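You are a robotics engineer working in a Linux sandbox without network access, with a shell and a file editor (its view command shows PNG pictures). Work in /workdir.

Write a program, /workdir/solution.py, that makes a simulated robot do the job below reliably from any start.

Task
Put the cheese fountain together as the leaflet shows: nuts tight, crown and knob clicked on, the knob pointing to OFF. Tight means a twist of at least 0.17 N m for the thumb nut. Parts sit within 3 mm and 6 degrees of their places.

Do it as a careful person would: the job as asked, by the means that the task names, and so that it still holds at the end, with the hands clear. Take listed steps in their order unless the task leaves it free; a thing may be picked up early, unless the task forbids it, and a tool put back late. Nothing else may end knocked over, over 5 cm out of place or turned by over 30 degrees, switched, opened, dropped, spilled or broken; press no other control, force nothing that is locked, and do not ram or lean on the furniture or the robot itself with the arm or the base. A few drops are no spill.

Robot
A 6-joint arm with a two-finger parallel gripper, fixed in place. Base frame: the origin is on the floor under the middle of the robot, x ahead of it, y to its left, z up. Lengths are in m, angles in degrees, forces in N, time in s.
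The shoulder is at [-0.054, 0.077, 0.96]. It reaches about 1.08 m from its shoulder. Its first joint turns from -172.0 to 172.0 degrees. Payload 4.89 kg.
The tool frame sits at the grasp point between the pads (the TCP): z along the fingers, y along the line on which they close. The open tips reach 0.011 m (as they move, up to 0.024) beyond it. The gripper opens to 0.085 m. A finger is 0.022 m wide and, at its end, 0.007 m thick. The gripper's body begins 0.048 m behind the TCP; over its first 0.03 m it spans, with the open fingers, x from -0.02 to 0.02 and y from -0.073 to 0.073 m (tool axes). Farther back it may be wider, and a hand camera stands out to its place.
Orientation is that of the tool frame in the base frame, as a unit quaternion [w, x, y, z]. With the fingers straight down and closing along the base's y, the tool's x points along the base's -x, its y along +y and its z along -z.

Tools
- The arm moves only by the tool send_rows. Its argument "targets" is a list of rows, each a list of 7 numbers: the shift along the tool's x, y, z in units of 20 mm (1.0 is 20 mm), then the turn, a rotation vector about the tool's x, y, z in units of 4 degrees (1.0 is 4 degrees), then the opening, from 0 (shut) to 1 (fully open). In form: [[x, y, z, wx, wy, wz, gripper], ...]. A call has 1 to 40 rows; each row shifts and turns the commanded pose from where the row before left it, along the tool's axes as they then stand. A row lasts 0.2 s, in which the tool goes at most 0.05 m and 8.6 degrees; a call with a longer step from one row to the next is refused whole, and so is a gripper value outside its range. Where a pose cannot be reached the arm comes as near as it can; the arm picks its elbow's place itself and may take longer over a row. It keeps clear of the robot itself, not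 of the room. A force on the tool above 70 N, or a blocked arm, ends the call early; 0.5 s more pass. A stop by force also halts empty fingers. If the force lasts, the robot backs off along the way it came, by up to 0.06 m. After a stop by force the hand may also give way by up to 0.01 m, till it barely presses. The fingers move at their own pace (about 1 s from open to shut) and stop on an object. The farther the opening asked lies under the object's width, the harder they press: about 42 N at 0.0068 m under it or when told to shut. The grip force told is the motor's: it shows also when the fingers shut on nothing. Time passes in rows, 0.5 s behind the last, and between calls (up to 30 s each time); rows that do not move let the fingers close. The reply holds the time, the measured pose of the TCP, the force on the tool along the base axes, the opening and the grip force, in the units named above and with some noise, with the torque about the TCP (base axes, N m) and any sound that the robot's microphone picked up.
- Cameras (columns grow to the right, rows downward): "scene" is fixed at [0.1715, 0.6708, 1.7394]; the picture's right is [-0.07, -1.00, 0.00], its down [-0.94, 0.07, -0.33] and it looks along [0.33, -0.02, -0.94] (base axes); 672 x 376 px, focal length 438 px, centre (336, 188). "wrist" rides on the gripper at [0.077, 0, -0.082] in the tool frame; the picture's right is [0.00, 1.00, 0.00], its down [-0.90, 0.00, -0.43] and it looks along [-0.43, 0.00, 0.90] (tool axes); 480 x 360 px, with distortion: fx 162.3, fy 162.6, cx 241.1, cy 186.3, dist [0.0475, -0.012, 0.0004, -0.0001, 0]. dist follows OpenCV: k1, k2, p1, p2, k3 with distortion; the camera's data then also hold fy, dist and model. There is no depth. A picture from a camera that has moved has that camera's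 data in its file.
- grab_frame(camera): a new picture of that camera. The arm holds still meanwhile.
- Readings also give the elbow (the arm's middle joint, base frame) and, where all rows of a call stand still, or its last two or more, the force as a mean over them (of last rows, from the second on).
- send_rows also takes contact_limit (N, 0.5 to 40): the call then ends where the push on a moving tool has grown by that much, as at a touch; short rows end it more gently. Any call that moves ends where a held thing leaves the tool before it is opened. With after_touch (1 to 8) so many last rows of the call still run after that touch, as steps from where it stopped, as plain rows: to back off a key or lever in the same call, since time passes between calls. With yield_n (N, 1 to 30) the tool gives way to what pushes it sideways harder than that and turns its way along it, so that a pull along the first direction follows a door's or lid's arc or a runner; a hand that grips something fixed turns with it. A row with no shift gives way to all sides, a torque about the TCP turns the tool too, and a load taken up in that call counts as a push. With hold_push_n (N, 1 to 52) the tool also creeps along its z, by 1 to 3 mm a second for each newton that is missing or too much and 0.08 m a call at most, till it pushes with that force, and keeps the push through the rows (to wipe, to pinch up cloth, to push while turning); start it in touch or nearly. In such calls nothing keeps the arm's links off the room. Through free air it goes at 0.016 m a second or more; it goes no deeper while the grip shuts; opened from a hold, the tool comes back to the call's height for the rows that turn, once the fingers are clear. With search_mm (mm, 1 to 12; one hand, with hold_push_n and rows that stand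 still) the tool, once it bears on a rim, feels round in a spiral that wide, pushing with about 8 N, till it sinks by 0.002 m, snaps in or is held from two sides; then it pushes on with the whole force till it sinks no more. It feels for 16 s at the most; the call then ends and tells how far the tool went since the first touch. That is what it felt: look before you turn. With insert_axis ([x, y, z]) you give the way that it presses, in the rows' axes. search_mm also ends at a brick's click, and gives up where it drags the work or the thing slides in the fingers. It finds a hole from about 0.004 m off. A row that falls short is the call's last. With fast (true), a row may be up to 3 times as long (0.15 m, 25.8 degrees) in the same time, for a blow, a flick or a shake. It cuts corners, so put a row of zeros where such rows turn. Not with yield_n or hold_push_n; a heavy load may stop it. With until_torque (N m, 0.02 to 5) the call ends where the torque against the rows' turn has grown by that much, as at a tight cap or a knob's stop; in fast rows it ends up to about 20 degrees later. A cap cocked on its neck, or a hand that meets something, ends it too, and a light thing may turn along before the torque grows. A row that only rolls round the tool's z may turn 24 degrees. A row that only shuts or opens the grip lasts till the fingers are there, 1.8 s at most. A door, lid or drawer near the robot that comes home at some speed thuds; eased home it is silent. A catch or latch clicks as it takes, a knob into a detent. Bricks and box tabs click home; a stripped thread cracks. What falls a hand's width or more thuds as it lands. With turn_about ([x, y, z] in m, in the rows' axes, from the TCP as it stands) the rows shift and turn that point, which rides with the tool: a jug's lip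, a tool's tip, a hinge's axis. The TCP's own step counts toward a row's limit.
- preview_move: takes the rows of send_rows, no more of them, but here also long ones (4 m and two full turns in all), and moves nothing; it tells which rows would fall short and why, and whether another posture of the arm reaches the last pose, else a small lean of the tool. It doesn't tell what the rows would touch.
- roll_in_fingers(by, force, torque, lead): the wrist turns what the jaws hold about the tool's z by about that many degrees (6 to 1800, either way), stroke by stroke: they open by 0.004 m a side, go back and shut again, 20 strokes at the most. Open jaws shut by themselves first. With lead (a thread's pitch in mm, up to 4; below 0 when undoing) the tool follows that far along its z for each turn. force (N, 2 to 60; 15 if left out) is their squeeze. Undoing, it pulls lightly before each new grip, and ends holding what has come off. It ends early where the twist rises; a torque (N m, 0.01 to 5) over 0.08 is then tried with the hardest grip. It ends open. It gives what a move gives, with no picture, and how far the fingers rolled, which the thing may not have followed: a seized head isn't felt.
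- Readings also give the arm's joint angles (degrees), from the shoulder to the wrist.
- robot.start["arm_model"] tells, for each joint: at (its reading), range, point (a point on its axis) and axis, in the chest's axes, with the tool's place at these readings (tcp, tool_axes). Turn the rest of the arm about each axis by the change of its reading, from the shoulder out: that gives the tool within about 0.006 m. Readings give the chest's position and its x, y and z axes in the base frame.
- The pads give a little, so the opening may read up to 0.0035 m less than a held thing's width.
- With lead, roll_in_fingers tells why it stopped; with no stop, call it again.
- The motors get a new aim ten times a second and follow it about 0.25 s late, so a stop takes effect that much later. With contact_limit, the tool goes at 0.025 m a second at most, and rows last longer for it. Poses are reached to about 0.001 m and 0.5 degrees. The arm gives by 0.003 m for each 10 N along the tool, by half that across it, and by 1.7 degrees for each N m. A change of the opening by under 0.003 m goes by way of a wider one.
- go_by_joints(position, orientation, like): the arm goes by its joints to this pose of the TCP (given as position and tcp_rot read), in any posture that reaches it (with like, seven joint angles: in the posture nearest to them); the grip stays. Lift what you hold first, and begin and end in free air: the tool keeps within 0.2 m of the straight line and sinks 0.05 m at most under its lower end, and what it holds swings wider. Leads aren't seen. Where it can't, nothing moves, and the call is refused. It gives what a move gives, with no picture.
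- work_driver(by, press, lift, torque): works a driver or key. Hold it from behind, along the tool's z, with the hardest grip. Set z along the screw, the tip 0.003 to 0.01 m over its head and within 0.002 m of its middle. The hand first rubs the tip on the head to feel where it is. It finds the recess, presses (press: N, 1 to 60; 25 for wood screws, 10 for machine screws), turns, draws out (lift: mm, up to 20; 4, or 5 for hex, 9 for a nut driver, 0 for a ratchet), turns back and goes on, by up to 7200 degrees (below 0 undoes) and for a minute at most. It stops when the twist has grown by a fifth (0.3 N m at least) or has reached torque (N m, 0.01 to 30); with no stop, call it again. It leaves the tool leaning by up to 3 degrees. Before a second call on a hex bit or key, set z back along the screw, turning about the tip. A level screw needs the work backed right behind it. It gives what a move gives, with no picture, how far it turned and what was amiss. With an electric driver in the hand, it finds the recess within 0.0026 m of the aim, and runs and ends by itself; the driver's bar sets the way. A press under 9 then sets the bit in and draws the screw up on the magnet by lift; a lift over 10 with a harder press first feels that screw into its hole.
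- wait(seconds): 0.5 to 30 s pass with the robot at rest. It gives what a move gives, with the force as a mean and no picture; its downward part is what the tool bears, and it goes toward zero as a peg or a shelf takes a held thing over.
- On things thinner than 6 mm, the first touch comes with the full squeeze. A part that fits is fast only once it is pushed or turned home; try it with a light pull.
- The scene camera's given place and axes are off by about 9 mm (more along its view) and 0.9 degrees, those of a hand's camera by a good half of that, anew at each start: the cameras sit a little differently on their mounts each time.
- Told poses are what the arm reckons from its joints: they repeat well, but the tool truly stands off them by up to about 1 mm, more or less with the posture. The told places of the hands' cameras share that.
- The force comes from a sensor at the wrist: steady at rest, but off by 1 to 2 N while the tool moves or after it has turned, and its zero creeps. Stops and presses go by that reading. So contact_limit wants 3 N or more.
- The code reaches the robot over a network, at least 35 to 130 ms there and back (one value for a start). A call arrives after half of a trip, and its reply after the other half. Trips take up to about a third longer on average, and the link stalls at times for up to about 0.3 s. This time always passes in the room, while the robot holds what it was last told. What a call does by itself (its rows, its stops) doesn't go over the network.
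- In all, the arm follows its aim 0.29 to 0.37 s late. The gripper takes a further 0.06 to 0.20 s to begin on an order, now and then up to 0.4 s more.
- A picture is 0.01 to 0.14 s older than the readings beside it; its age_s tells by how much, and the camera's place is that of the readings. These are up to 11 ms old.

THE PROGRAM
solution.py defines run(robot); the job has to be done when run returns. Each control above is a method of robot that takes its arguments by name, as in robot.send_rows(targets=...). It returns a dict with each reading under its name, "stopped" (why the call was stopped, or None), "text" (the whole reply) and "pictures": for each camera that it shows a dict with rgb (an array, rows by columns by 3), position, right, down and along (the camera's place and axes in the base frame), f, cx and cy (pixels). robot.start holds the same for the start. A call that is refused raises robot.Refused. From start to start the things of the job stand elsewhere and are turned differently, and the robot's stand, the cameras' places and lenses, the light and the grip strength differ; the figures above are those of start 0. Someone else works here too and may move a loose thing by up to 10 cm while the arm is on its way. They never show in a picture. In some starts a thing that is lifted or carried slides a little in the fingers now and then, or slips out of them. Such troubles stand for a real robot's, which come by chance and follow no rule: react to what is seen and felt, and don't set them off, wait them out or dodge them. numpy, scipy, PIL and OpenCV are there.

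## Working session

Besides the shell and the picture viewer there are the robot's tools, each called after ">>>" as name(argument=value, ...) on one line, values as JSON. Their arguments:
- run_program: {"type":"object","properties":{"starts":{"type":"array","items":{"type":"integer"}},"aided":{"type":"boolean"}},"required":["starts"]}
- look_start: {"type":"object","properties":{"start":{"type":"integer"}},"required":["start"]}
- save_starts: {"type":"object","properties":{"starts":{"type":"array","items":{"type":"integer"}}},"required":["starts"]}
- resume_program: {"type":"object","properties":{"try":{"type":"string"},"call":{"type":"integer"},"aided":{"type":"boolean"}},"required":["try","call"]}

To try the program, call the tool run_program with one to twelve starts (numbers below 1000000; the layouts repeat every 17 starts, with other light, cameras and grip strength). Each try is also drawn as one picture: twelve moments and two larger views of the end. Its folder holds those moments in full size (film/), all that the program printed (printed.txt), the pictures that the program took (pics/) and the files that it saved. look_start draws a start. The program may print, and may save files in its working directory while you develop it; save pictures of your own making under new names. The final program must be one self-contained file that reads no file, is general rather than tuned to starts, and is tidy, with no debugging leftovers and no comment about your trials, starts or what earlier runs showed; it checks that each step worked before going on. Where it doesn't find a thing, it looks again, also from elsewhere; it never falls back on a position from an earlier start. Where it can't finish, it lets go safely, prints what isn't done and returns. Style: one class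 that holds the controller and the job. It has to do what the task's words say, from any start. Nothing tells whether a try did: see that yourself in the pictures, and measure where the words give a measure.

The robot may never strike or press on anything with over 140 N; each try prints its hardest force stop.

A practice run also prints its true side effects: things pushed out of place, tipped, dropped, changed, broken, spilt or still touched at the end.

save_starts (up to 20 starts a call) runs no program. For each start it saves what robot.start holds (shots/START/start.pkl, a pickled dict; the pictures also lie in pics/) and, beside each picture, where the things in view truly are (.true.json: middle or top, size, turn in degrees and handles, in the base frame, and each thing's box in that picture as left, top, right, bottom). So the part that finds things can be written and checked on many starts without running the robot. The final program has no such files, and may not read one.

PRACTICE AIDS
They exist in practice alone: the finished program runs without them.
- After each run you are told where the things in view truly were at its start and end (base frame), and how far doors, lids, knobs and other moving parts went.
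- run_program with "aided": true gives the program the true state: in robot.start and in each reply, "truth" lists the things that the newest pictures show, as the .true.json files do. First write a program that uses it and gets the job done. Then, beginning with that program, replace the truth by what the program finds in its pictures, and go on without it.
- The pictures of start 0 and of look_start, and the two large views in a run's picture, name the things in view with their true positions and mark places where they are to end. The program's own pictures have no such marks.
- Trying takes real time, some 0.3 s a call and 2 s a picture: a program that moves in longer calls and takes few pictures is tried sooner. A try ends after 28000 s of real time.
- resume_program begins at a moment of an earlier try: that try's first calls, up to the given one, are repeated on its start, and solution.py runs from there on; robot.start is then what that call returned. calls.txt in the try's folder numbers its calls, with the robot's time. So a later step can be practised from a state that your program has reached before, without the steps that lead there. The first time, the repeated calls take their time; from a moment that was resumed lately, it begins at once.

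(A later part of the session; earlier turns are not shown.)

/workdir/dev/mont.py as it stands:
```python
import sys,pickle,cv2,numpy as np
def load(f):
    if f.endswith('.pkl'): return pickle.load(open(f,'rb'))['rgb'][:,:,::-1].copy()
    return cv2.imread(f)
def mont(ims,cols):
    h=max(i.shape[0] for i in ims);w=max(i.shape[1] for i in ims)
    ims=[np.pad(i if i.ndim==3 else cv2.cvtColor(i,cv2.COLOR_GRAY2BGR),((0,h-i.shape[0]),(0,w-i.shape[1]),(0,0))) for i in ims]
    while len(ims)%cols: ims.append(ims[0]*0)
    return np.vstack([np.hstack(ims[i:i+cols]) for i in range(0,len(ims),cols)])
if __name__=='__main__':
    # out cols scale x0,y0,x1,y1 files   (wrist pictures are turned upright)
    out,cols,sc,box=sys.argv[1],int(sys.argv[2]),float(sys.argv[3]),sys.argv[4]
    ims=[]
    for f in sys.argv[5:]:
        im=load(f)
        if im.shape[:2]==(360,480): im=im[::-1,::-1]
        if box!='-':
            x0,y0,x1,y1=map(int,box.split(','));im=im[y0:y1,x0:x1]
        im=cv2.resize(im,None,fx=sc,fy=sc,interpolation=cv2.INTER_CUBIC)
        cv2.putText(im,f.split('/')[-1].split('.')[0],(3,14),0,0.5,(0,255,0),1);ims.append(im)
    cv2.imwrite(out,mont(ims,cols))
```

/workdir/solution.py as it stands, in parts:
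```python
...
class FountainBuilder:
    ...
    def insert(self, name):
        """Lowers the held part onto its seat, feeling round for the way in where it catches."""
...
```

```bash
cd /workdir/dev; cat > /tmp/m1.py <<'E'
import cv2,numpy as np,sys
sys.path.insert(0,'/workdir/dev')
from mont import mont
d='/workdir/runs/042_start170000/'
ims=[]
for n in ['050','053','055','059','065','067','070','082','084','086','090','092','097','100']:
    im=cv2.imread(d+'pics/%s_wrist.png'%n); im=cv2.resize(im,(400,300),interpolation=cv2.INTER_AREA); cv2.putText(im,n,(3,16),0,0.6,(0,255,0),2); ims.append(im)
cv2.imwrite('/tmp/a.png',mont(ims,4))
E
python3 /tmp/m1.py; sed -n 575,660p ../solution.py; sed -n 730,900p ../solution.py
```

```text
ARM_LENGTH = 0.817


def hand_axes(yaw, pitch):
    """Tool axes with the fingers tipped from straight down by pitch toward yaw, the camera behind them."""
    return turn([0, 0, yaw]) @ turn([0, 180 - pitch, 0])


def tip_depth(width):
    """How far the finger tips reach beyond the TCP at an opening."""
    return np.sqrt(0.057 ** 2 - (width / 2 - 0.0054) ** 2) - 0.0326


def chain(start, end, radius, count):
    return np.c_[np.linspace(start, end, count), np.full(count, radius)]


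@lru_cache(maxsize=32)
def hand_balls(width):
    """Balls (x, y, z, radius) that cover the hand, in the tool's axes."""
    y, tip = width / 2 / MM, tip_depth(width) / MM
    quarter = np.vstack([
        chain((7.5, y + 3.5, tip - 3.5), (7.5, y + 3.5, tip - 35), 3.8, 7),
        chain((2, y + 3.5, tip - 3.5), (2, y + 3.5, tip - 8), 3.8, 2),
        chain((1, y + 7.5, tip - 13), (4, y + 8, tip - 43), 7.5, 5),
        chain((9, y + 8, tip - 43), (12, 13, -77), 7, 7),
        chain((7, y + 21, tip - 49), (7, 61, -74 - y / 4), 7, 7),
        chain((3, 53, -78), (3, 40, -83), 10, 2),
        chain((0, 8, -62), (0, 28, -82), 14, 3),
        chain((24, 6, -111), (15, 19, -111), 14, 2)])
    middle = np.vstack([
        chain((0, 0, -130), (0, 0, -270), 39, 6),
        chain((45, 0, -114), (70, 0, -102), 7, 3),
        chain((82, -5, -95), (82, 5, -95), 18, 2),
        chain((-44, -6, -91), (-44, 6, -91), 16, 2),
        chain((-44, -6, -105), (-44, 6, -105), 16, 2)])
    return np.vstack([quarter * [a, b, 1, 1] for a in (-1, 1) for b in (-1, 1)] + [middle]) * MM


def placed(balls, at):
    return np.c_[carried_by(at, balls[:, :3]), balls[:, 3]]


def arm_posture(tool):
    """For a pose of the tool: spare reach, the last joint's angle, and how the wrist's links lie."""
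    wrist = tool.place - 0.2417 * tool.axes[:, 2] - ARM_AXIS
    offset = np.degrees(np.arcsin(min(1.0, 0.134 / np.hypot(*wrist[:2]))))
    left = heading(bearing_of(wrist) - offset + 90)
    link = unit(np.cross(tool.axes[:, 2], left))
    span = wrist - 0.1 * link - 0.134 * left
    return SimpleNamespace(spare=ARM_LENGTH - np.linalg.norm(span), span=span, left=left, link=link,
                           roll=np.degrees(np.arctan2(link @ tool.axes[:, 1], -link @ tool.axes[:, 0])))


def arm_balls(tool):
    """Balls that cover the wrist and the near half of the forearm, with room to spare."""
    arm = arm_posture(tool)
    end = ARM_AXIS + arm.span
    corner = end + 0.134 * arm.left
    bend = np.sqrt(max(ARM_LENGTH ** 2 - arm.span @ arm.span, 0)) / 2
    elbow = ARM_AXIS + 0.53 * arm.span + bend * unit(np.cross(arm.span, arm.left))
    return np.vstack([chain(corner - 0.02 * arm.link, corner + 0.06 * arm.link, 0.058, 3),
                      chain(corner - 0.05 * arm.left, corner - 0.15 * arm.left, 0.065, 3),
                      chain(end, (end + elbow) / 2, 0.055, 5)])


def reachable(tool, margin=1.0):
    """Whether the arm's length and its last joint allow a pose, without folding the hand onto the forearm."""
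    arm = arm_posture(tool)
    return (arm.spare > 0.008 * margin and abs(arm.roll) < 172 - 4 * margin
            and 0.03 * margin - 0.83 < tool.axes[:, 2] @ arm.left < 0.94)


def mask_hand(view, tool, width, margin):
    """Marks the pixels of a hand-camera picture that the hand itself covers."""
    height, across = view.rgb.shape[:2]
    pixels = np.dstack(np.meshgrid(np.arange(1, across, 3), np.arange(1, height, 3)))
    rays = unit(camera_rays(view, pixels) @ view.axes.T)
    balls = hand_balls(width)
    balls = placed(balls[balls[:, 0] < 0.04], tool)
    toward = balls[:, :3] - view.place
    limit = np.sqrt((toward ** 2).sum(1) - (balls[:, 3] + margin) ** 2)
    clear = np.all(rays @ toward.T < limit, axis=1).reshape(pixels.shape[:2])
    view.clear = cv2.resize(clear.astype(np.float32), (across, height))




# ---------------------------------------------------------------- room to move

def line_gaps(points, starts, ends):
    run, toward = ends - starts, points[:, None] - starts
    share = np.clip((toward * run).sum(2) / (run * run).sum(1), 0, 1)
    return np.linalg.norm(toward - share[..., None] * run, axis=2).min(1)


def gaps(form, at, balls):
    """Distance of each ball from the surface of a placed shape; only a lower bound where it is far."""
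    local = (balls[:, :3] - at.place) @ at.axes
    result = np.linalg.norm(local - form.middle, axis=1) - form.size
    near = result - balls[:, 3] < 0.05
    exact = [line_gaps(np.c_[np.hypot(*(local[near] - body.at)[:, :2].T), local[near, 2]],
                       body.profile[:-1], body.profile[1:]) for body in form.lathes]
    if len(form.faces):
        exact.append((local[near] @ form.faces[:, :3].T + form.faces[:, 3]).max(1))
    result[near] = np.min(exact, 0)
    return result - balls[:, 3]


def room_gaps(room, balls):
    """Distance of each ball from the table and from whatever may stand round the kit's work area."""
    ahead, left, height = ((balls[:, :3] - room.place) @ room.axes).T
    beyond = [(0.29 - ahead, 0.28), (0.335 - left, 0.18), (0.47 - left, 0.6), (left + 0.41, 0.08)]
    return np.min([height] + [np.maximum(inside, height - top) for inside, top in beyond], 0) - balls[:, 3]


def small_balls(points):
    return np.c_[points, np.full(len(points), MM)]


# ---------------------------------------------------------------- holds

RELEASE_HEIGHT = 0.004


def grip(width, gap, across, level, pitches, rise=40):
    """How to hold an upright part: its width, the free gap at each finger, where its axis leaves the pads'
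    end (along the tool's x) and how high over its foot (all in mm), and the pitches that suit, best first."""
    return SimpleNamespace(width=width * MM, opening=min(FULL_OPENING, (width + 2 * gap) * MM), level=level * MM,
                           point=np.array([across * MM, 0, tip_depth(width * MM)]), pitches=pitches, rise=rise * MM)


GRIPS = {
    "auger": grip(26.6, 12, 10, 128, (35, 45), 68),
    "tower": grip(36.4, 10, 10, 139, (45, 52, 58), 50),
    "nut": grip(23.6, 7, 3, 8, (35, 28)),
    "large tier": grip(55, 7, 11, 27.3, (47, 42)),
    "medium tier": grip(50, 7, 11, 23.3, (44, 38)),
    "small tier": grip(45, 7, 11, 20, (35, 28)),
    "crown": grip(57, 7, 5, 12, (25, 18)),
    "bearing": grip(15.2, 6, 3, 22, (22, 15)),
    "knob": grip(29.2, 6, 1, 5, (12, 6)),
}

# Where a part can be pinched however it lies: distance from its axis, height and width in mm,
# and the slope of the wall there.
PINCHES = {
    "auger": [(0, 80, 26.6, 0), (0, 120, 26.6, 0)],
    "tower": [(0, 82, 46, 0), (0, 118, 41, 0), (0, 152, 36.4, 0)],
    "nut": [(0, 15.2, 23.6, 0), (0, 11, 22.1, 90)],
    "large tier": [(0, 33, 55, 0), (60, 7, 2.5, 44)],
    "medium tier": [(0, 29, 50, 0), (47, 7, 2.5, 40)],
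    "small tier": [(0, 26, 45, 0), (37.5, 6, 2.5, 33)],
    "crown": [(0, 5, 44.4, 0), (0, 24, 57, 0)],
    "bearing": [(0, 10, 34.6, 0), (0, 25, 15.2, 0)],
    "knob": [(0, 9, 29.2, 0), (0, 9, 18.3, 90)],
}


def hold(name, yaw, pitch):
    """A hold on an upright part: the tool's pose in the part's axes, the width and the opening,
    and, in the tool's axes, the place of the pads and the way back off the part."""
    how, axes = GRIPS[kind_of(name)], hand_axes(yaw, pitch)
    return SimpleNamespace(place=how.level * UP - axes @ how.point, axes=axes, width=how.width, opening=how.opening,
                           pads=how.point + 0.008 * axes[2], back=how.rise * axes[2])


def pinch_holds(name):
    """Holds on a part from all sides in which the hand touches it with the pads alone."""
    for (radius, height, width, slope), across in product(PINCHES[kind_of(name)], (0, -7, 7)):
        pads = np.array([across * MM, 0, tip_depth(width * MM) - 4 * MM])
        balls = np.vstack([hand_balls(width * MM), hand_balls((width + 14) * MM)])
        for flip, pitch in product((0, 180) if radius else (0,), range(-180, 180, 6)):
            axes = turn([slope, 0, 0]) @ hand_axes(flip, pitch)
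            one = SimpleNamespace(place=np.array([0, radius, height]) * MM - axes @ pads, axes=axes, width=width * MM,
                                  opening=(width + 14) * MM, pads=pads, back=-0.045 * UP)
            if gaps(shape_of(name), pose(np.zeros(3)), placed(balls, one)).min() > (-2.5 if radius else -1) * MM:
                yield one


def moved_hold(one, at):
    return SimpleNamespace(**{**vars(one), **vars(at)})


def leaning(one, tilt):
    """Axes of a part that leans by a tilt so as to raise the hand that holds it."""
    return turn(tilt * heading(bearing_of(one.axes[:, 2]) + 90))


def least_tilt(name, one):
    """How near to upright a part in a hold can be set down before the hand meets the table."""
    balls = hand_balls(one.opening)
    least_heights = balls[:, 3] + 0.003 - 0.06 * np.minimum(balls[:, 2], 0)
    for tilt in range(0, 181, 5):
        tool = joined(resting(shape_of(name), leaning(one, tilt), RELEASE_HEIGHT * UP), one)
        if tilt_of(tool) > 94 and np.all(placed(balls, tool)[:, 2] > least_heights):
            return tilt
    return 180


# ---------------------------------------------------------------- ways for the hand

# Side steps at the start and at the end of a way, for where the bowl overhangs it.
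DODGES = [(None, None), (0, None), (None, 0), (-60, None), (60, None), (None, -60), (None, 60)]


def hand_yaw(tool):
    """The hand's yaw, counted on through the range of the last joint."""
    rough = bearing_of(tool.place - ARM_AXIS) - arm_posture(tool).roll
    return rough + wrap(yaw_of(tool) - rough)


def within_reach(tool):
    """The pose, drawn toward the robot as far as the arm's length calls for."""
    inward = -heading(bearing_of(tool.place - ARM_AXIS))
    for _ in range(40):
        if arm_posture(tool).spare > 0.012:
            break
        tool = shifted(tool, 0.01 * inward)
    return tool


def way_up(tool, centre, dodge, level):
    """Way points from a pose up to a level. With a dodge, a pose that lies beside the centre first steps
    away from it, at that angle."""
    points, outward = [tool], (tool.place - centre)[:2]
    if dodge is not None and np.linalg.norm(outward) > 0.08:
        points.append(shifted(tool, 0.035 * heading(bearing_of(outward) + dodge)))
    if level > tool.place[2]:
        points.append(within_reach(shifted(points[-1], (level - tool.place[2]) * UP)))
    return points


def turn_points(start, end):
    """A half-way point where a large turn of the hand could otherwise take the wrong way round."""
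    change = hand_yaw(end) - hand_yaw(start)
    if abs(change) < 120:
        return []
    return [within_reach(pose((start.place + end.place) / 2, turn(change / 2 * UP) @ start.axes))]


def nearest_on(path, at):
    """The pose along a path that is nearest to a given one."""
    def change(a, b):
        return np.r_[b.place - a.place, 0.002 * turn_vector(b.axes @ a.axes.T)]

    options = []
    for start, end in zip(path, path[1:]):
        run = change(start, end)
        run *= np.clip(change(start, at) @ run / (run @ run + 1e-15), 0, 1)
        options.append(pose(start.place + run[:3], turn(run[3:] / 0.002) @ start.axes))
    return min(options, key=lambda one: np.linalg.norm(change(one, at)))


# ---------------------------------------------------------------- knowing parts in pictures

def least_score(kind):
```

View /tmp/a.png

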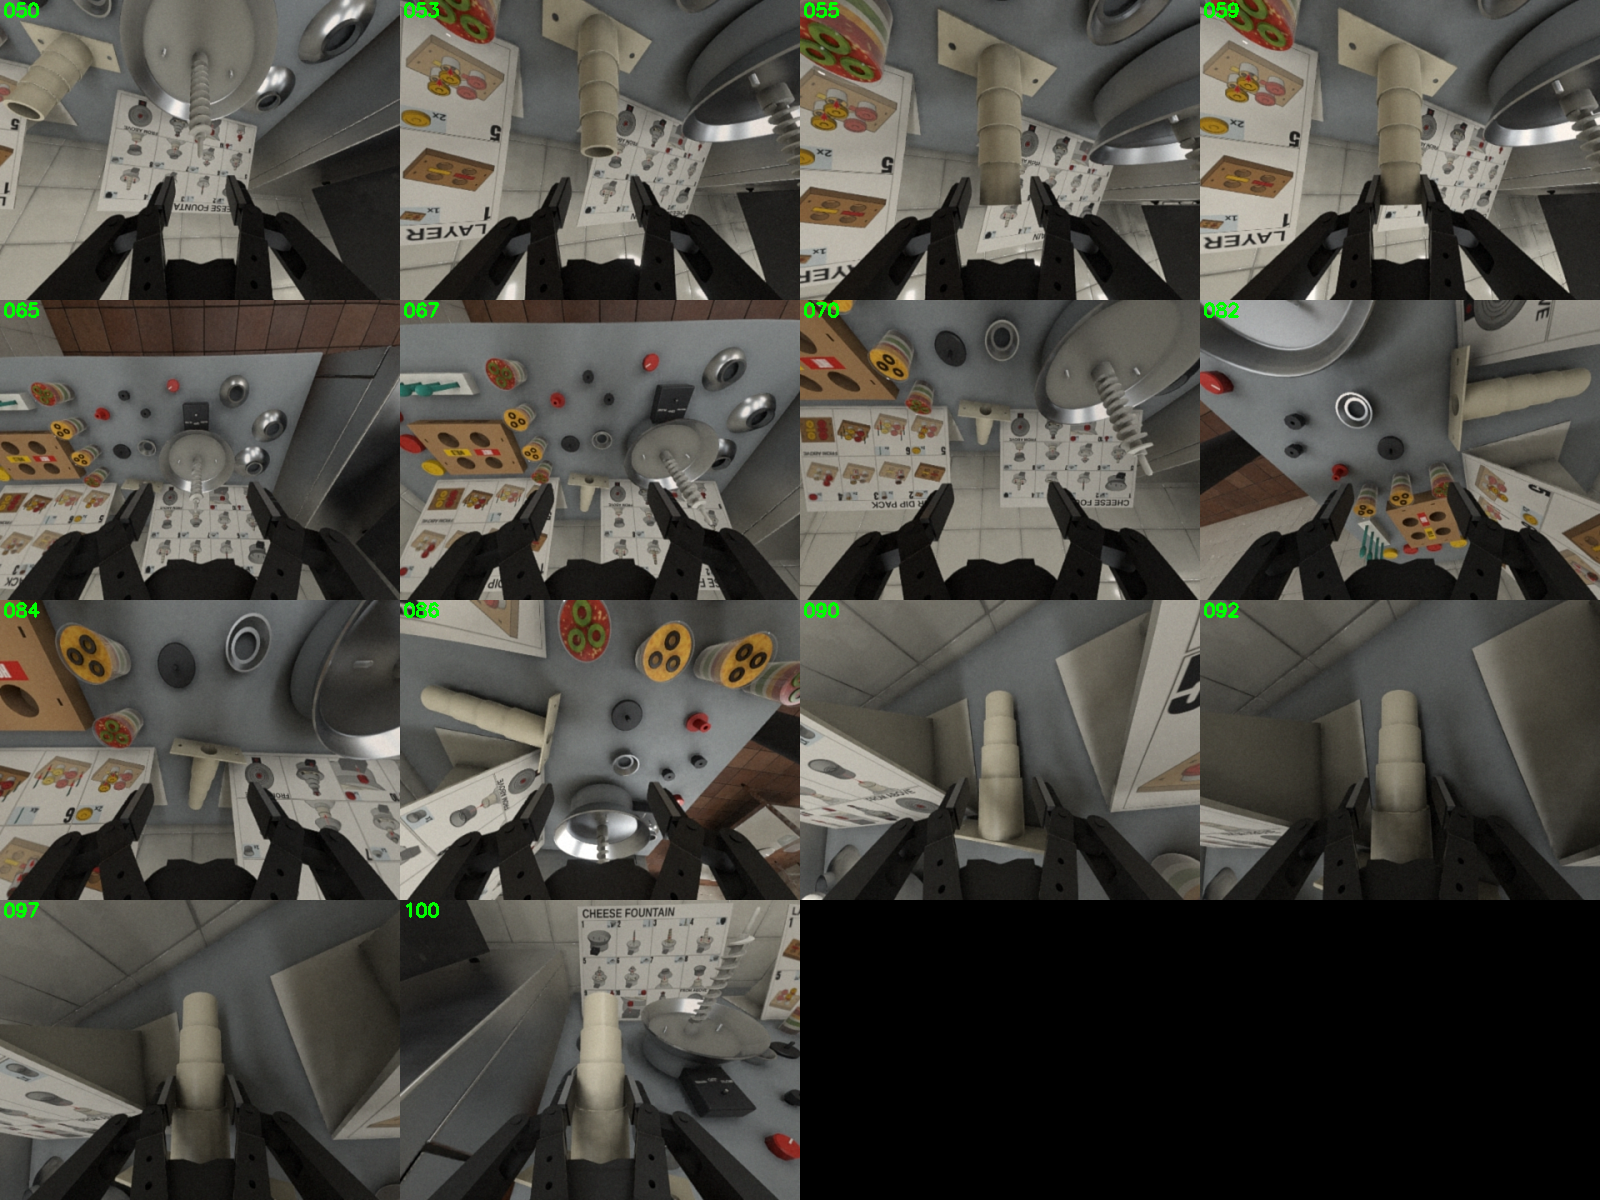

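```bash
cd /workdir/dev; ls -t | head -40; cat build.py; cat ../runs/042_start170000/pics/100_wrist.json; diff <(cat ../runs/040_start44010/solution.py) final_v3.py | head -120
```

```text
x17_55028.py
x17_44010.py
m44.py
final_v3.py
p6_job.py
m42.py
p5_room.py
p4_arm.py
m43.py
U
x16.py
x15.py
m41.py
harness.py
x14.py
m40.py
p2_edges.py
pc.py
final_v2.py
x13.py
ends.py
final_v1.py
x12.py
e7.py
m38.py
e6.py
m37.py
e5.py
m36.py
m35.py
dry.py
lib.py
e4.py
dry2.py
m34.py
m33.py
p3_parts.py
e3.py
m32.py
x11.py
# build.py experiment.py [run mark]
import sys,glob,pickle,base64,os
os.chdir(os.path.dirname(os.path.abspath(__file__)))
src=''.join(open(f).read() for f in sorted(glob.glob('p[0-9]_*.py')))
if len(sys.argv)>1:
    st=None
    if len(sys.argv)>2:
        d=glob.glob('../runs/'+sys.argv[2]+('' if '_' in sys.argv[2] else '*'))[0];st=pickle.load(open(d+'/rec.pkl','rb'))['states'][sys.argv[3]];print('resume',d[8:],'call',pickle.loads(base64.b64decode(st))[0])
    src+=open('harness.py').read()+'STATE=%r\n'%st+open(sys.argv[1]).read()
compile(src,'solution.py','exec');open('../solution.py','w').write(src)
{"position": [0.1697, 0.7293, 0.9813], "right": [0.6922, -0.7218, -0.0034], "down": [-0.5069, -0.4827, -0.7142], "along": [0.5138, 0.4961, -0.6999], "f": 162.3, "cx": 241.1, "cy": 186.3, "fy": 162.6, "dist": [0.0475, -0.012, 0.0004, -0.0001, 0], "model": "radial", "age_s": 0.052}1803,1902d1802
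< 
< 
< import pickle,base64,re,time,traceback,sys
< np.set_printoptions(precision=2,suppress=True,linewidth=200)
< STOPON=();LOG=[];REC={'views':{},'fits':[],'states':{}};CALL=[0]
< def log(*a): LOG.append(' '.join(str(x) for x in a))
< def ps(at): return '%s t%s y%.1f'%(np.round(at.place*1000,1),np.round(np.degrees(at.axes[:2,2]),1),yaw_of(at))+(' s%.2f'%at.score if hasattr(at,'score') else '')
< class Spy:
<     def __init__(s,r): s.r=r;s.start=r.start;s.Refused=r.Refused;s.truth=None
<     def __getattr__(s,n):
<         def f(**k):
<             o=getattr(s.r,n)(**k);CALL[0]+=1
<             fr=sys._getframe(1);names=[]
<             while fr and len(names)<4 and fr.f_code.co_name!='run': names.append(fr.f_code.co_name);fr=fr.f_back
<             if o.get('truth'): s.truth=o['truth']
<             if 'position' in o:
<                 log('#%d'%CALL[0],'%.0fs'%o['t'],'<'.join(x for x in names if x!='send'),len(k.get('targets',[])),{a:b for a,b in k.items() if a not in('targets','insert_axis')} or '',np.round(np.array(o['position'])*1000,1),'F',o.get('mean force',o['force']),'T',o['wrist_torque'],'w%.1f g%.0f'%(o['grip_width']*1000,o['grasp_force']),(o['stopped'] or '').replace('the force on the tool changed by as much as was asked','CONTACT').split('; the commanded')[0],{a:b for a,b in o.items() if a not in('stopped','text','t','position','tcp_rot','force','mean force','wrist_torque','grip_width','grasp_force','joint angles','truth','pictures','elbow','chest position','chest axes') and 'joints allow' not in a and 'stopped' not in a} or '')
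<                 REC.setdefault('text',{})[CALL[0]]=o['text']
<             elif n=='grab_frame':
<                 REC.setdefault('truth',{})[CALL[0]]=o.get('truth')
<             return o
<         return f
< _make_view=make_view
< def make_view(p,*a):
<     v=_make_view(p,*a);v.call=CALL[0];flush(10);LIVE.append(v);return v
< LIVE=[]
< def flush(keep=0):
<     while len(LIVE)>(keep if CALL[0]<22 else 0):
<         v=LIVE.pop(0);REC['views'][v.call]={k:(cv2.imencode('.png',x)[1] if k=='rgb' else cv2.imencode('.png',(x*255).astype(np.uint8))[1] if k=='clear' else x) for k,x in v.__dict__.items() if k not in('tone','grain')}
< _fit=fit
< def fit(form,at,views,*a,**k):
<     r=_fit(form,at,views,*a,**k);who=sys._getframe(1).f_code.co_name
<     kind=[n for n,f in SHAPES.items() if f is form]+['base']*(who=='see_fountain')
<     if kind and not(who=='see_held' and a[0][0]==1) and who not in('standing','search','find_upright','settled','<listcomp>','<genexpr>'):
<         REC['fits'].append((kind[0],r.place,r.axes,[v.call for v in views],r.score,who));log('   fit',who,kind[0],[v.call for v in views],ps(r),'d',np.round((r.place-at.place)*1000,1))
<     return r
< KEEP=('aim','opening','correction','things','room','held','hold','in_hand','stood','fitted','failed','done','extra')
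< class Dev(FountainBuilder):
<     def __init__(s,robot,state=None):
<         super().__init__(Spy(robot));s.extra={}
<         if state:
<             n,d=pickle.loads(base64.b64decode(state));s.__dict__.update(d);CALL[0]=n
<     def mark(s,name):
<         REC['states'][name]=base64.b64encode(pickle.dumps((CALL[0],{k:getattr(s,k) for k in KEEP if hasattr(s,k)}))).decode();log('== MARK',name,CALL[0])
<     def tell(s,name):
<         s.true({'large tier':'large','medium tier':'medium','small tier':'small'}.get(name,kind_of(name)),'fountain base')
<     def true(s,*names):
<         for t in s.robot.truth or []:
<             if any(n in t['name'] for n in names): log('   TRUE',t['name'],t['centre'],'yaw',t['yaw'],'tilt',t['tilt'],t['foot_top_z'])
<     def report(s,name,e):
<         log('ERROR',name,e)
<         if not isinstance(e,RuntimeError): log(traceback.format_exc())
<         s.look();make_view(s.robot.grab_frame(camera='scene')['pictures']['scene']);s.tell(name);s.mark('error%d'%CALL[0])
<         if any(w in str(e) for w in STOPON): raise KeyboardInterrupt(str(e))
<     def see_held(s,v):
<         a=s.in_hand;super().see_held(v);d=(s.in_hand.place-a.place)*1000;r=turn_vector(s.in_hand.axes@a.axes.T)
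<         if np.linalg.norm(d)>1.6 or np.linalg.norm(r)>2.5: log('SLID',s.held,v.call,np.round(d,1),np.round(r,1));s.tell(s.held)
<     def look(s,*a):
<         v=super().look(*a);v.drift=np.r_[(s.tool.place-s.aim.place)*1000,turn_vector(s.tool.axes@s.aim.axes.T)];return v
<     def send(s,*a,**k):
<         y=yaw_of(s.aim);r=super().send(*a,**k)
<         if 'until_torque' in k and (not r or s.opening==0): log('TWIST',k['until_torque'],'firm' if s.opening==0 else 'light','turned %.0f'%wrap(y-yaw_of(s.tool)),'free' if r else 'STOP','g%.0f'%s.reply['grasp_force'],'Tz',s.reply['wrist_torque'][2],[t['yaw'] for t in s.robot.truth or [] if t['name']=='thumb nut' and np.linalg.norm(t['centre']-s.tool.place)<.04])
<         return r
<     def let_go(s):
<         log('LETGO',s.held,np.round(((s.part().place-s.seat_of(s.held).place)@turn(yaw_of(s.tool)*UP))*1000,1));super().let_go()
<     def persist(s,name,step):
<         def step2(a):
<             try: step(a)
<             except Exception as e: s.report(name,e);raise
<         s.mark('before '+name);r=super().persist(name,step2)
<         if name=='base':
<             for n,a in s.things.items(): log('THING',n,ps(a))
<         if name in SEATS:
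<             s.tell(name)
<             if name in s.things: log('CHECK',name,r,'%.0fs'%s.reply['t'],ps(seen_from(s.seat_of(name),s.things[name])))
<         return r
<     def do(s,*names): return all(s.persist(n,partial(s.mount,n)) for n in names)
<     def find_stray(s,name,*a):
<         super().find_stray(name,*a);log('STRAY',name,name in s.things and (ps(s.things[name]),round(tilt_of(s.things[name])),np.round(middle_of(shape_of(name),s.things[name])*1000)));s.tell(name)
<     def plan_righting(s,name,gain):
<         s.mark('right%d'%CALL[0]);one=super().plan_righting(name,gain);at=s.things[name]
<         if not one: log("RIGHT none",name,gain);return
<         log('RIGHT',name,'tilt %.0f w%.0f p%.0f least %d'%(tilt_of(at),one.width*1000,180-tilt_of(joined(at,one)),least_tilt(name,one)));return one
< _looks_right=looks_right
< def looks_right(kind,at,views):
<     r=_looks_right(kind,at,views)
<     if len(views)<4: log('LOOKS',kind,r,[v.call for v in views],ps(at),round(tilt_of(at)));REC['fits'].append((kind,at.place,at.axes,[v.call for v in views],at.score,'looks'))
<     return r
< def run(robot):
<     d=Dev(robot,STATE)
<     try: experiment(d)
<     except BaseException: log(traceback.format_exc());print(traceback.format_exc()[-200:])
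<     d.mark('end')
<     open('log.txt','w').write('\n'.join(LOG)+'\n')
<     flush();import resource;open('log.txt','a').write('MEM %d CPU %d\n'%(resource.getrusage(0).ru_maxrss/1000,time.process_time()))
<     pickle.dump(REC,open('rec.pkl','wb'))
< STATE=None
< def experiment(s):
<     s.__dict__.update(pickle.loads(base64.b64decode('gASVnQ4AAAAAAAB9lCiMCmNvcnJlY3Rpb26UjBZudW1weS5fY29yZS5tdWx0aWFycmF5lIwMX3JlY29uc3RydWN0lJOUjAVudW1weZSMB25kYXJyYXmUk5RLAIWUQwFilIeUUpQoSwFLBoWUaAWMBWR0eXBllJOUjAJmOJSJiIeUUpQoSwOMATyUTk5OSv////9K/////0sAdJRiiUMws3e1kuv9979sEAjGhYHYv+Q623J6zPs/lQSXHM11wz+EXwg7C5epv43uS+bgTb6/lHSUYowGdGhpbmdzlH2UKIwEYmFzZZSMBXR5cGVzlIwPU2ltcGxlTmFtZXNwYWNllJOUKVKUfZQojAVwbGFjZZRoBGgHSwCFlGgJh5RSlChLAUsDhZRoEYlDGBz4nVxGCdk/yuDodeDs5j+e77QEXLfnP5R0lGKMBGF4ZXOUaARoB0sAhZRoCYeUUpQoSwFLA0sDhpRoEYlDSLpnRwyRmeY/7SK8jqmn5r/IzFLPQmiavtsPvI6pp+Y/jmdHDJGZ5j+7SAJOOSuwvkVsOK0IHLA+5WocbzP7mj7w7P/////vP5R0lGKMBXNjb3JllGgCjAZzY2FsYXKUk5RoEUMI2VWYkqAl3j+UhpRSlHVijAlsZWFmbGV0IDGUaBspUpR9lChoHmgEaAdLAIWUaAmHlFKUKEsBSwOFlGgRiUMYw5S6Wyx94D/bs4g7D7bqP/hYbkxct+c/lHSUYmglaARoB0sAhZRoCYeUUpQoSwFLA0sDhpRoEYlDSJHZUJCSX+k/pW10F6J/479fmNsXo6agvjZTdBeif+M/WtdQkJJf6T+nsEAFZ9iyvn4ebqqcFbI+KSZM91e9oz545f/////vP5R0lGJoLGguaBFDCE8jBpigbOQ/lIaUUpR1YowJbGVhZmxldCAylGgbKVKUfZQoaB5oBGgHSwCFlGgJh5RSlChLAUsDhZRoEYlDGN7NXEJ1Nus/1HZoIXKW3D+oz3oWXLfnP5R0lGJoJWgEaAdLAIWUaAmHlFKUKEsBSwNLA4aUaBGJQ0gBkgtr57/mP738L+Qpgea/Zb/GkMjIqb4I7y/kKYHmP5ugC2vnv+Y/8KwAZl/UqL4K0BaAcuWxPv2RWWETzU6+++v/////7z+UdJRiaCxoLmgRQwh+Z+3ZTJ/kP5SGlFKUdWKMBWF1Z2VylGgbKVKUfZQoaB5oBGgHSwCFlGgJh5RSlChLAUsDhZRoEYlDGBccID9GCdk/+YHLUeDs5j/DRl06KfPpP5R0lGJoJWgEaAdLAIWUaAmHlFKUKEsBSwNLA4aUaBGJQ0i6Z0cMkZnmP+0ivI6pp+a/yMxSz0Jomr7bD7yOqafmP45nRwyRmeY/u0gCTjkrsL5FbDitCBywPuVqHG8z+5o+8Oz/////7z+UdJRidWKMBHJlc3SUaBspUpR9lChoHmgEaAdLAIWUaAmHlFKUKEsBSwOFlGgRiUMYTmKNTwsa3z+SVDQg+MvfP5rTS/Rbt+c/lHSUYmglaARoB0sAhZRoCYeUUpQoSwFLA0sDhpRoEYlDSK86gYyLg+8/lb0Ifho6xj+Muu/QlKw3vpa9CH4aOsa/rzqBjIuD7z9iONv45g0xvtFuLGJgWjQ+UbaZt/vnND4AAAAAAADwP5R0lGJ1YowFdG93ZXKUaBspUpR9lChoHmgEaAdLAIWUaAmHlFKUKEsBSwOFlGgRiUMYFxwgP0YJ2T/5gctR4OzmP8NGXTop8+k/lHSUYmglaARoB0sAhZRoCYeUUpQoSwFLA0sDhpRoEYlDSLpnRwyRmeY/7SK8jqmn5r/IzFLPQmiavtsPvI6pp+Y/jmdHDJGZ5j+7SAJOOSuwvkVsOK0IHLA+5WocbzP7mj7w7P/////vP5R0lGJ1YowHYmVhcmluZ5RoGylSlH2UKGgeaARoB0sAhZRoCYeUUpQoSwFLA4WUaBGJQxhbRAv6RQnZP6oWM/3f7OY/re95lI0u7z+UdJRiaCVoBGgHSwCFlGgJh5RSlChLAUsDSwOGlGgRiUNIumdHDJGZ5j/tIryOqafm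v8jMUs9CaJq+2w+8jqmn5j+OZ0cMkZnmP7tIAk45K7C+RWw4rQgcsD7lahxvM/uaPvDs/////+8/lHSUYnVijApzbWFsbCB0aWVylGgbKVKUfZQoaB5oBGgHSwCFlGgJh5RSlChLAUsDhZRoEYlDGKPwwgxGCdk/LtoeFODs5j9DIRO/pcPtP5R0lGJoJWgEaAdLAIWUaAmHlFKUKEsBSwNLA4aUaBGJQ0i6Z0cMkZnmP+0ivI6pp+a/yMxSz0Jomr7bD7yOqafmP45nRwyRmeY/u0gCTjkrsL5FbDitCBywPuVqHG8z+5o+8Oz/////7z+UdJRidWKMC21lZGl1bSB0aWVylGgbKVKUfZQoaB5oBGgHSwCFlGgJh5RSlChLAUsDhZRoEYlDGLRhTxxGCdk/xzMpJ+Ds5j/yXIONLpbsP5R0lGJoJWgEaAdLAIWUaAmHlFKUKEsBSwNLA4aUaBGJQ0i6Z0cMkZnmP+0ivI6pp+a/yMxSz0Jomr7bD7yOqafmP45nRwyRmeY/u0gCTjkrsL5FbDitCBywPuVqHG8z+5o+8Oz/////7z+UdJRidWKMCmxhcmdlIHRpZXKUaBspUpR9lChoHmgEaAdLAIWUaAmHlFKUKEsBSwOFlGgRiUMY6dPtLUYJ2T8jlbw84OzmP3KVe1CTQOs/lHSUYmglaARoB0sAhZRoCYeUUpQoSwFLA0sDhpRoEYlDSLpnRwyRmeY/7SK8jqmn5r/IzFLPQmiavtsPvI6pp+Y/jmdHDJGZ5j+7SAJOOSuwvkVsOK0IHLA+5WocbzP7mj7w7P/////vP5R0lGJ1YowFbnV0IDGUaBspUpR9lChoHmgEaAdLAIWUaAmHlFKUKEsBSwOFlGgRiUMYr0vlKNaS2z/G8Ctu4qjlP+f1MRFgDeo/lHSUYmglaARoB0sAhZRoCYeUUpQoSwFLA0sDhpRoEYlDSLpnRwyRmeY/7SK8jqmn5r/IzFLPQmiavtsPvI6pp+Y/jmdHDJGZ5j+7SAJOOSuwvkVsOK0IHLA+5WocbzP7mj7w7P/////vP5R0lGJ1YowFbnV0IDKUaBspUpR9lChoHmgEaAdLAIWUaAmHlFKUKEsBSwOFlGgRiUMYT6ymUrZ/1j+hXBsy3jDoPwXQXilgDeo/lHSUYmglaARoB0sAhZRoCYeUUpQoSwFLA0sDhpRoEYlDSLpnRwyRmeY/7SK8jqmn5r/IzFLPQmiavtsPvI6pp+Y/jmdHDJGZ5j+7SAJOOSuwvkVsOK0IHLA+5WocbzP7mj7w7P/////vP5R0lGJ1YowFY3Jvd26UaBspUpR9lChoHmgEaAdLAIWUaAmHlFKUKEsBSwOFlGgRiUMYhc1z/EUJ2T89FSYA4OzmP3ElR9Db/+4/lHSUYmglaARoB0sAhZRoCYeUUpQoSwFLA0sDhpRoEYlDSLpnRwyRmeY/7SK8jqmn5r/IzFLPQmiavtsPvI6pp+Y/jmdHDJGZ5j+7SAJOOSuwvkVsOK0IHLA+5WocbzP7mj7w7P/////vP5R0lGJ1YowFY3VwIDGUaBspUpR9lChoHmgEaAdLAIWUaAmHlFKUKEsBSwOFlGgRiUMY3dXdkNfi4T8FLs5bv8vZPyRPw/Nbt+c/lHSUYmglaARoB0sAhZRoCYeUUpQoSwFLA0sDhpRoEYlDSAAAAAAAAPA/AuPR1Pveuj3V9vlg1edLvkdr5H8D37q9AAAAAAAA8D+XHZaWM5ZBvkIe+GDV50s+cguZljOWQT4AAAAAAADwP5R0lGJoLGguaBFDCOpG84AmXuE/lIaUUpR1YowFY3VwIDKUaBspUpR9lChoHmgEaAdLAIWUaAmHlFKUKEsBSwOFlGgRiUMYgcEexmu64z9nwC9YSS7eP/XDR/Nbt+c/lHSUYmglaARoB0sAhZRoCYeUUpQoSwFLA0sDhpRoEYlDSP3//////+8/JZtMobdxor3PjcizxyFevq7Q2ofCcaI9AAAAAAAA8D86kENuHScnPh9zyLPHIV4+Rz9Mbh0nJ779///////vP5R0lGJoLGguaBFDCHjws6VCROE/lIaUUpR1YowFY3VwIDOUaBspUpR9lChoHmgEaAdLAIWUaAmHlFKUKEsBSwOFlGgRiUMYAcOkkniJ3z/V3xobhS7WP4u/h/Jbt+c/lHSUYmglaARoB0sAhZRoCYeUUpQoSwFLA0sDhpRoEYlDSAAAAAAAAPA/R0zwIj0aVr3M5qIBcOhHvtfVDfGPG1Y9AAAAAAAA8D9gQ+8wq1c8PujhogFw6Ec+41PvMKtXPL4AAAAAAADwP5R0lGJoLGguaBFDCBKS7kiFxOA/lIaUUpR1YowFY3VwIDSUaBspUpR9lChoHmgEaAdLAIWUaAmHlFKUKEsBSwOF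lGgRiUMYb0/Eio/c5T9dNieU9g/hP0kuwPJbt+c/lHSUYmglaARoB0sAhZRoCYeUUpQoSwFLA0sDhpRoEYlDSAAAAAAAAPA/JGx0FG3auL2tCSVtwP1CvgbcrUxb2rg9/v//////7z9dXOmUsfVdvt3aKm3A/UI+XnDolLH1XT79///////vP5R0lGJoLGguaBFDCOfxdOFkZ9w/lIaUUpR1YnWMBGRvbmWUXZQoaFZodGi/aM5osGihaJJo3WiDZYwEcm9vbZRoGylSlH2UKGgeaARoB0sAhZRoCYeUUpQoSwFLA4WUaBGJQxji+n3NcB3YP9dz6zlyCec/xRxcBFy35z+UdJRiaCVoBGgHSwCFlGgJh5RSlChLAUsDSwOGlGgRiUNI2s3rjFWl5j9G6U1E5pvmv4/Rlfg6K5e+tuFNROab5j8o0OuMVaXmP13LNEbPRKO+LOrdJeXPpT4GODHxQc6FPhr4/////+8/lHSUYmgsaC5oEUMI+P+y4q+x5z+UhpRSlHVijAdvcGVuaW5nlEsAdS4=')))
<     print(s.persist("knob",lambda a:s.mount("knob",a+1)));s.persist("hand",s.leave)
```

```bash
cd /workdir/dev; cat D; sed -n 455,575p ../solution.py; sed -n 1008,1021p ../solution.py
```

```text
#!/bin/bash
cd /workdir/dev; export OMP_NUM_THREADS=1 OPENBLAS_NUM_THREADS=1; (python3 dry.py 0 1 2 3 4 5 6 7 8 > /tmp/a.txt 2>&1 &  python3 dry.py 9 10 11 12 13 14 15 16 > /tmp/b.txt 2>&1; wait); cat /tmp/a.txt /tmp/b.txt | cut -c1-330
FLIGHT = [13.9 * heading(360 / 14 * height) + height * UP for height in np.arange(34, 152.5, 0.7)]
BOARD = [(0, 210, 4), (150.5, 210, 264.5), (150.5, -210, 264.5), (0, -210, 4), (0, 210, 4)]

SHAPES = {
    "base": shape(
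        lathe([(0, 70.6), (85.9, 70.7), (107.9, 98.6), (108.7, 95.6), (89, 66.5), (79.5, 66.4), (86.6, 0)],
              (1, 2, 3), (3, 5)),
        lathe([(3.95, 70.7), (3.95, 88.7), (2.2, 90.7)], (0, 2), (0,)),
        *[lathe([(2.9, 70.7), (2.9, 83.5), (1.6, 85.5)], (0, 2), (0,), (0, side * 56)) for side in (-1, 1)],
        lathe([(2.5, 38.6), (2.5, 50), (0, 50)], (1,), (0,), (-132.2, 0)),
        lines=[[(-95, 34.6, 38.6), (-156.7, 34.6, 38.6), (-156.7, 34.6, 3.3), (-156.7, -34.6, 3.3),
                (-156.7, -34.6, 38.6), (-95, -34.6, 38.6)]],
        block=box((-156.7, -80), (-34.6, 34.6), (0, 38.6))),
    "auger": shape(lathe([(13.7, 0), (13.7, 25.5), (12, 26), (12, 142), (5.6, 148), (5.6, 156.2), (2.85, 156.2),
                          (2.85, 178), (1.4, 181), (0, 181)], (0, 5, 8), (0, 6, 7)), lines=[FLIGHT]),
    "auger on its rest": shape(lathe([(27.5, -9), (27.7, -3), (13.7, -2.9), (13.7, 0), (13.7, 25.5), (13, 153),
                                      (3, 156), (3, 181)], (0, 1, 3), (0, 3))),
    "rest": shape(lathe([(27.5, 0), (27.7, 8), (4, 9), (4, 30)])),
    "tower": shape(
        lathe([(25.5, 3.3), (25.5, 63.7), (23, 63.7), (23, 101.3), (20.5, 101.3), (20.5, 135), (18.2, 135),
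               (18.2, 168.1), (14.1, 168.1), (14.1, 0)], (0, 1, 3, 5, 7, 8), (0, 2, 4, 6)),
        *[lathe([(3.5, 0), (3.5, 3.3)], (1,), (), (0, side * 56)) for side in (-1, 1)],
        lines=[[(27, 70, 3.3), (27, -70, 3.3), (-27, -70, 3.3), (-27, 70, 3.3), (27, 70, 3.3)]],
        block=box((-27, 27), (-70, 70), (0, 3.3))),
    "nut": shape(lathe([(6.8, 0), (6.8, 8.3), (12.3, 8.3), (12.3, 22.1), (2.9, 22.1), (2.9, 0)],
                       (0, 2, 3, 4), (0, 2))),
    "large tier": tier_shape(67.7, (51.7, 16.7), 27.5, 25.8, 37.3),
    "medium tier": tier_shape(53.8, (42.5, 13.6), 25, 21.8, 33.3),
    "small tier": tier_shape(42, (35.5, 10.3), 22.5, 18.5, 30),
    "crown": shape(lathe([(22.2, 0), (22.2, 12), (28.5, 26.3), (25.7, 26.6), (19.3, 13.4), (14, 13.4), (14, 11.4)],
                         (0, 2, 3, 4, 5), (0, 1))),
    "bearing": shape(lathe([(12, 0), (12, 8.6), (17.3, 8.6), (17.3, 11.4), (7.6, 11.4), (7.6, 34.1), (3.3, 34.1),
                            (3.3, 0)], (0, 2, 3, 5, 6), (0, 2, 4))),
    "knob": shape(lathe([(14.4, 0), (14.8, 16.2), (13.2, 17.9), (0, 17.9)], (0, 1, 2), (0,))),
    "cup": shape(lathe([(18.8, 0), (25.3, 66), (0, 68)], (0, 1), (0,))),
    "table": shape(lines=[[(140, 315, 0), (-260, 315, 0), (-260, -300, 0)]]),
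    "leaflet": shape(lines=[BOARD], block=BOARD + box((0, 193), (-210, 210), (0,))),
}


def seat(offset, mouth, entry=None):
    """Where a part belongs on the base, and how far above that place its close fit begins
    and it first overlaps the fountain (mm)."""
    return SimpleNamespace(offset=np.array(offset) * MM, mouth=mouth * MM, entry=(entry or mouth) * MM)


SEATS = {
    "auger": seat((0, 0, 69.8), 21),
    "tower": seat((0, 0, 69.8), 17, 178),
    "nut 1": seat((0, -56, 73), 13),
    "nut 2": seat((0, 56, 73), 13),
    "large tier": seat((0, 0, 110.5), 38, 140),
    "medium tier": seat((0, 0, 152.2), 34, 98),
    "small tier": seat((0, 0, 189), 33, 61),
    "crown": seat((0, 0, 227.6), 11, 24),
    "bearing": seat((0, 0, 233.3), 18),
    "knob": seat((-133.7, 0, 40.2), 10),
}
PERIODS = {"tower": 180, "knob": 360}
SNAP_FITS = ("crown", "knob")
RED_PARTS = ("bearing", "knob")

# The tilts at which a part lies when it has fallen over, each with a turn about its own axis.
FALLEN = {
    "auger": [(90, 0), (90, 120), (90, 240)],
    "tower": [(93, 0), (107, 90)],
    "nut": [(56, 0), (90, 0), (180, 0)],
    "large tier": [(135, 0), (180, 0)],
    "medium tier": [(128, 0), (180, 0)],
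    "small tier": [(118, 0), (180, 0)],
    "crown": [(77, 0), (180, 0)],
    "bearing": [(58, 0), (113, 0), (180, 0)],
    "knob": [(90, 0), (180, 0)],
}


def kind_of(name):
    return name.rstrip("0123456789 ")


def shape_of(name):
    return SHAPES[kind_of(name)]


def footprint(name):
    """The radius that the round body of a thing takes up on the table."""
    return max(radius for radius, height in shape_of(name).lathes[0].profile if height < 0.04)


def assembly(names):
    """The base with these parts on their seats, as one shape."""
    lathes, lines = list(SHAPES["base"].lathes), list(SHAPES["base"].lines / MM)
    for name in names:
        x, y, z = SEATS[name].offset / MM
        lathes += [lathe(body.profile / MM + [0, z], body.rings, body.sides, body.at[:2] / MM + [x, y])
                   for body in shape_of(name).lathes]
        if name == "tower":
            lines += list(SHAPES[name].lines / MM + [x, y, z])
    form = shape(*lathes, lines=lines)
    form.faces = SHAPES["base"].faces
    return form


def resting(form, axes, spot):
    """The pose of a shape with these axes that has its middle over a spot and its lowest point level with it."""
    return pose(spot - axes @ form.middle * [1, 1, 0] - (form.skin @ axes[2]).min() * UP, axes)


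def ways_to_lie(name):
    """The axes in which a part can come to rest on a level surface."""
    for tilt, spin in [(0, 0), *FALLEN[kind_of(name)]]:
        step = np.degrees(0.007 / shape_of(name).size) if tilt % 180 or name in ("auger", "tower") else 360
        for yaw in np.arange(0, 360, step):
            yield turn(yaw * UP) @ turn([0, tilt, 0]) @ turn(spin * UP)


# ---------------------------------------------------------------- the hand and the arm

FULL_OPENING = 0.085
ARM_AXIS = np.array([0.06, 0.0, 0.96])
ARM_LENGTH = 0.817
# Places of the tool against the base, with yaw and pitch; the last two serve the calibration alone.
SURVEY = [(-0.12, 0, 0.34, 0, 5), (-0.10, -0.18, 0.29, 0, 10), (-0.02, -0.18, 0.28, 0, 40),
          (-0.10, -0.20, 0.27, -80, 5), (-0.12, 0.08, 0.25, -50, 20), (-0.06, 0.14, 0.25, 0, 40),
          (-0.16, 0.16, 0.27, 30, 10), (-0.10, -0.10, 0.27, 90, 5), (-0.16, 0, 0.25, 150, 0)]
LOOSE_THINGS = ["auger", "tower", "bearing", "knob", "small tier", "medium tier", "large tier", "nut 1", "nut 2",
                "crown", "cup 1", "cup 2", "cup 3", "cup 4"]
ATTEMPTS = 8
FAINT = 0.18  # the least match at which the fountain counts as seen
SAFE_HEIGHT = 1.1
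APPROACH = 0.015  # how high a part hovers before it enters its seat
LIFT = 0.04
NUT_PITCH = 35
NUT_FREE, NUT_LIGHT = 0.033, 0.02  # openings that clear a nut and that hold it lightly
TWISTS = [0.3] * 7 + [0.23] * 17  # N m, stroke by stroke; a weak grip slips below the first value
```

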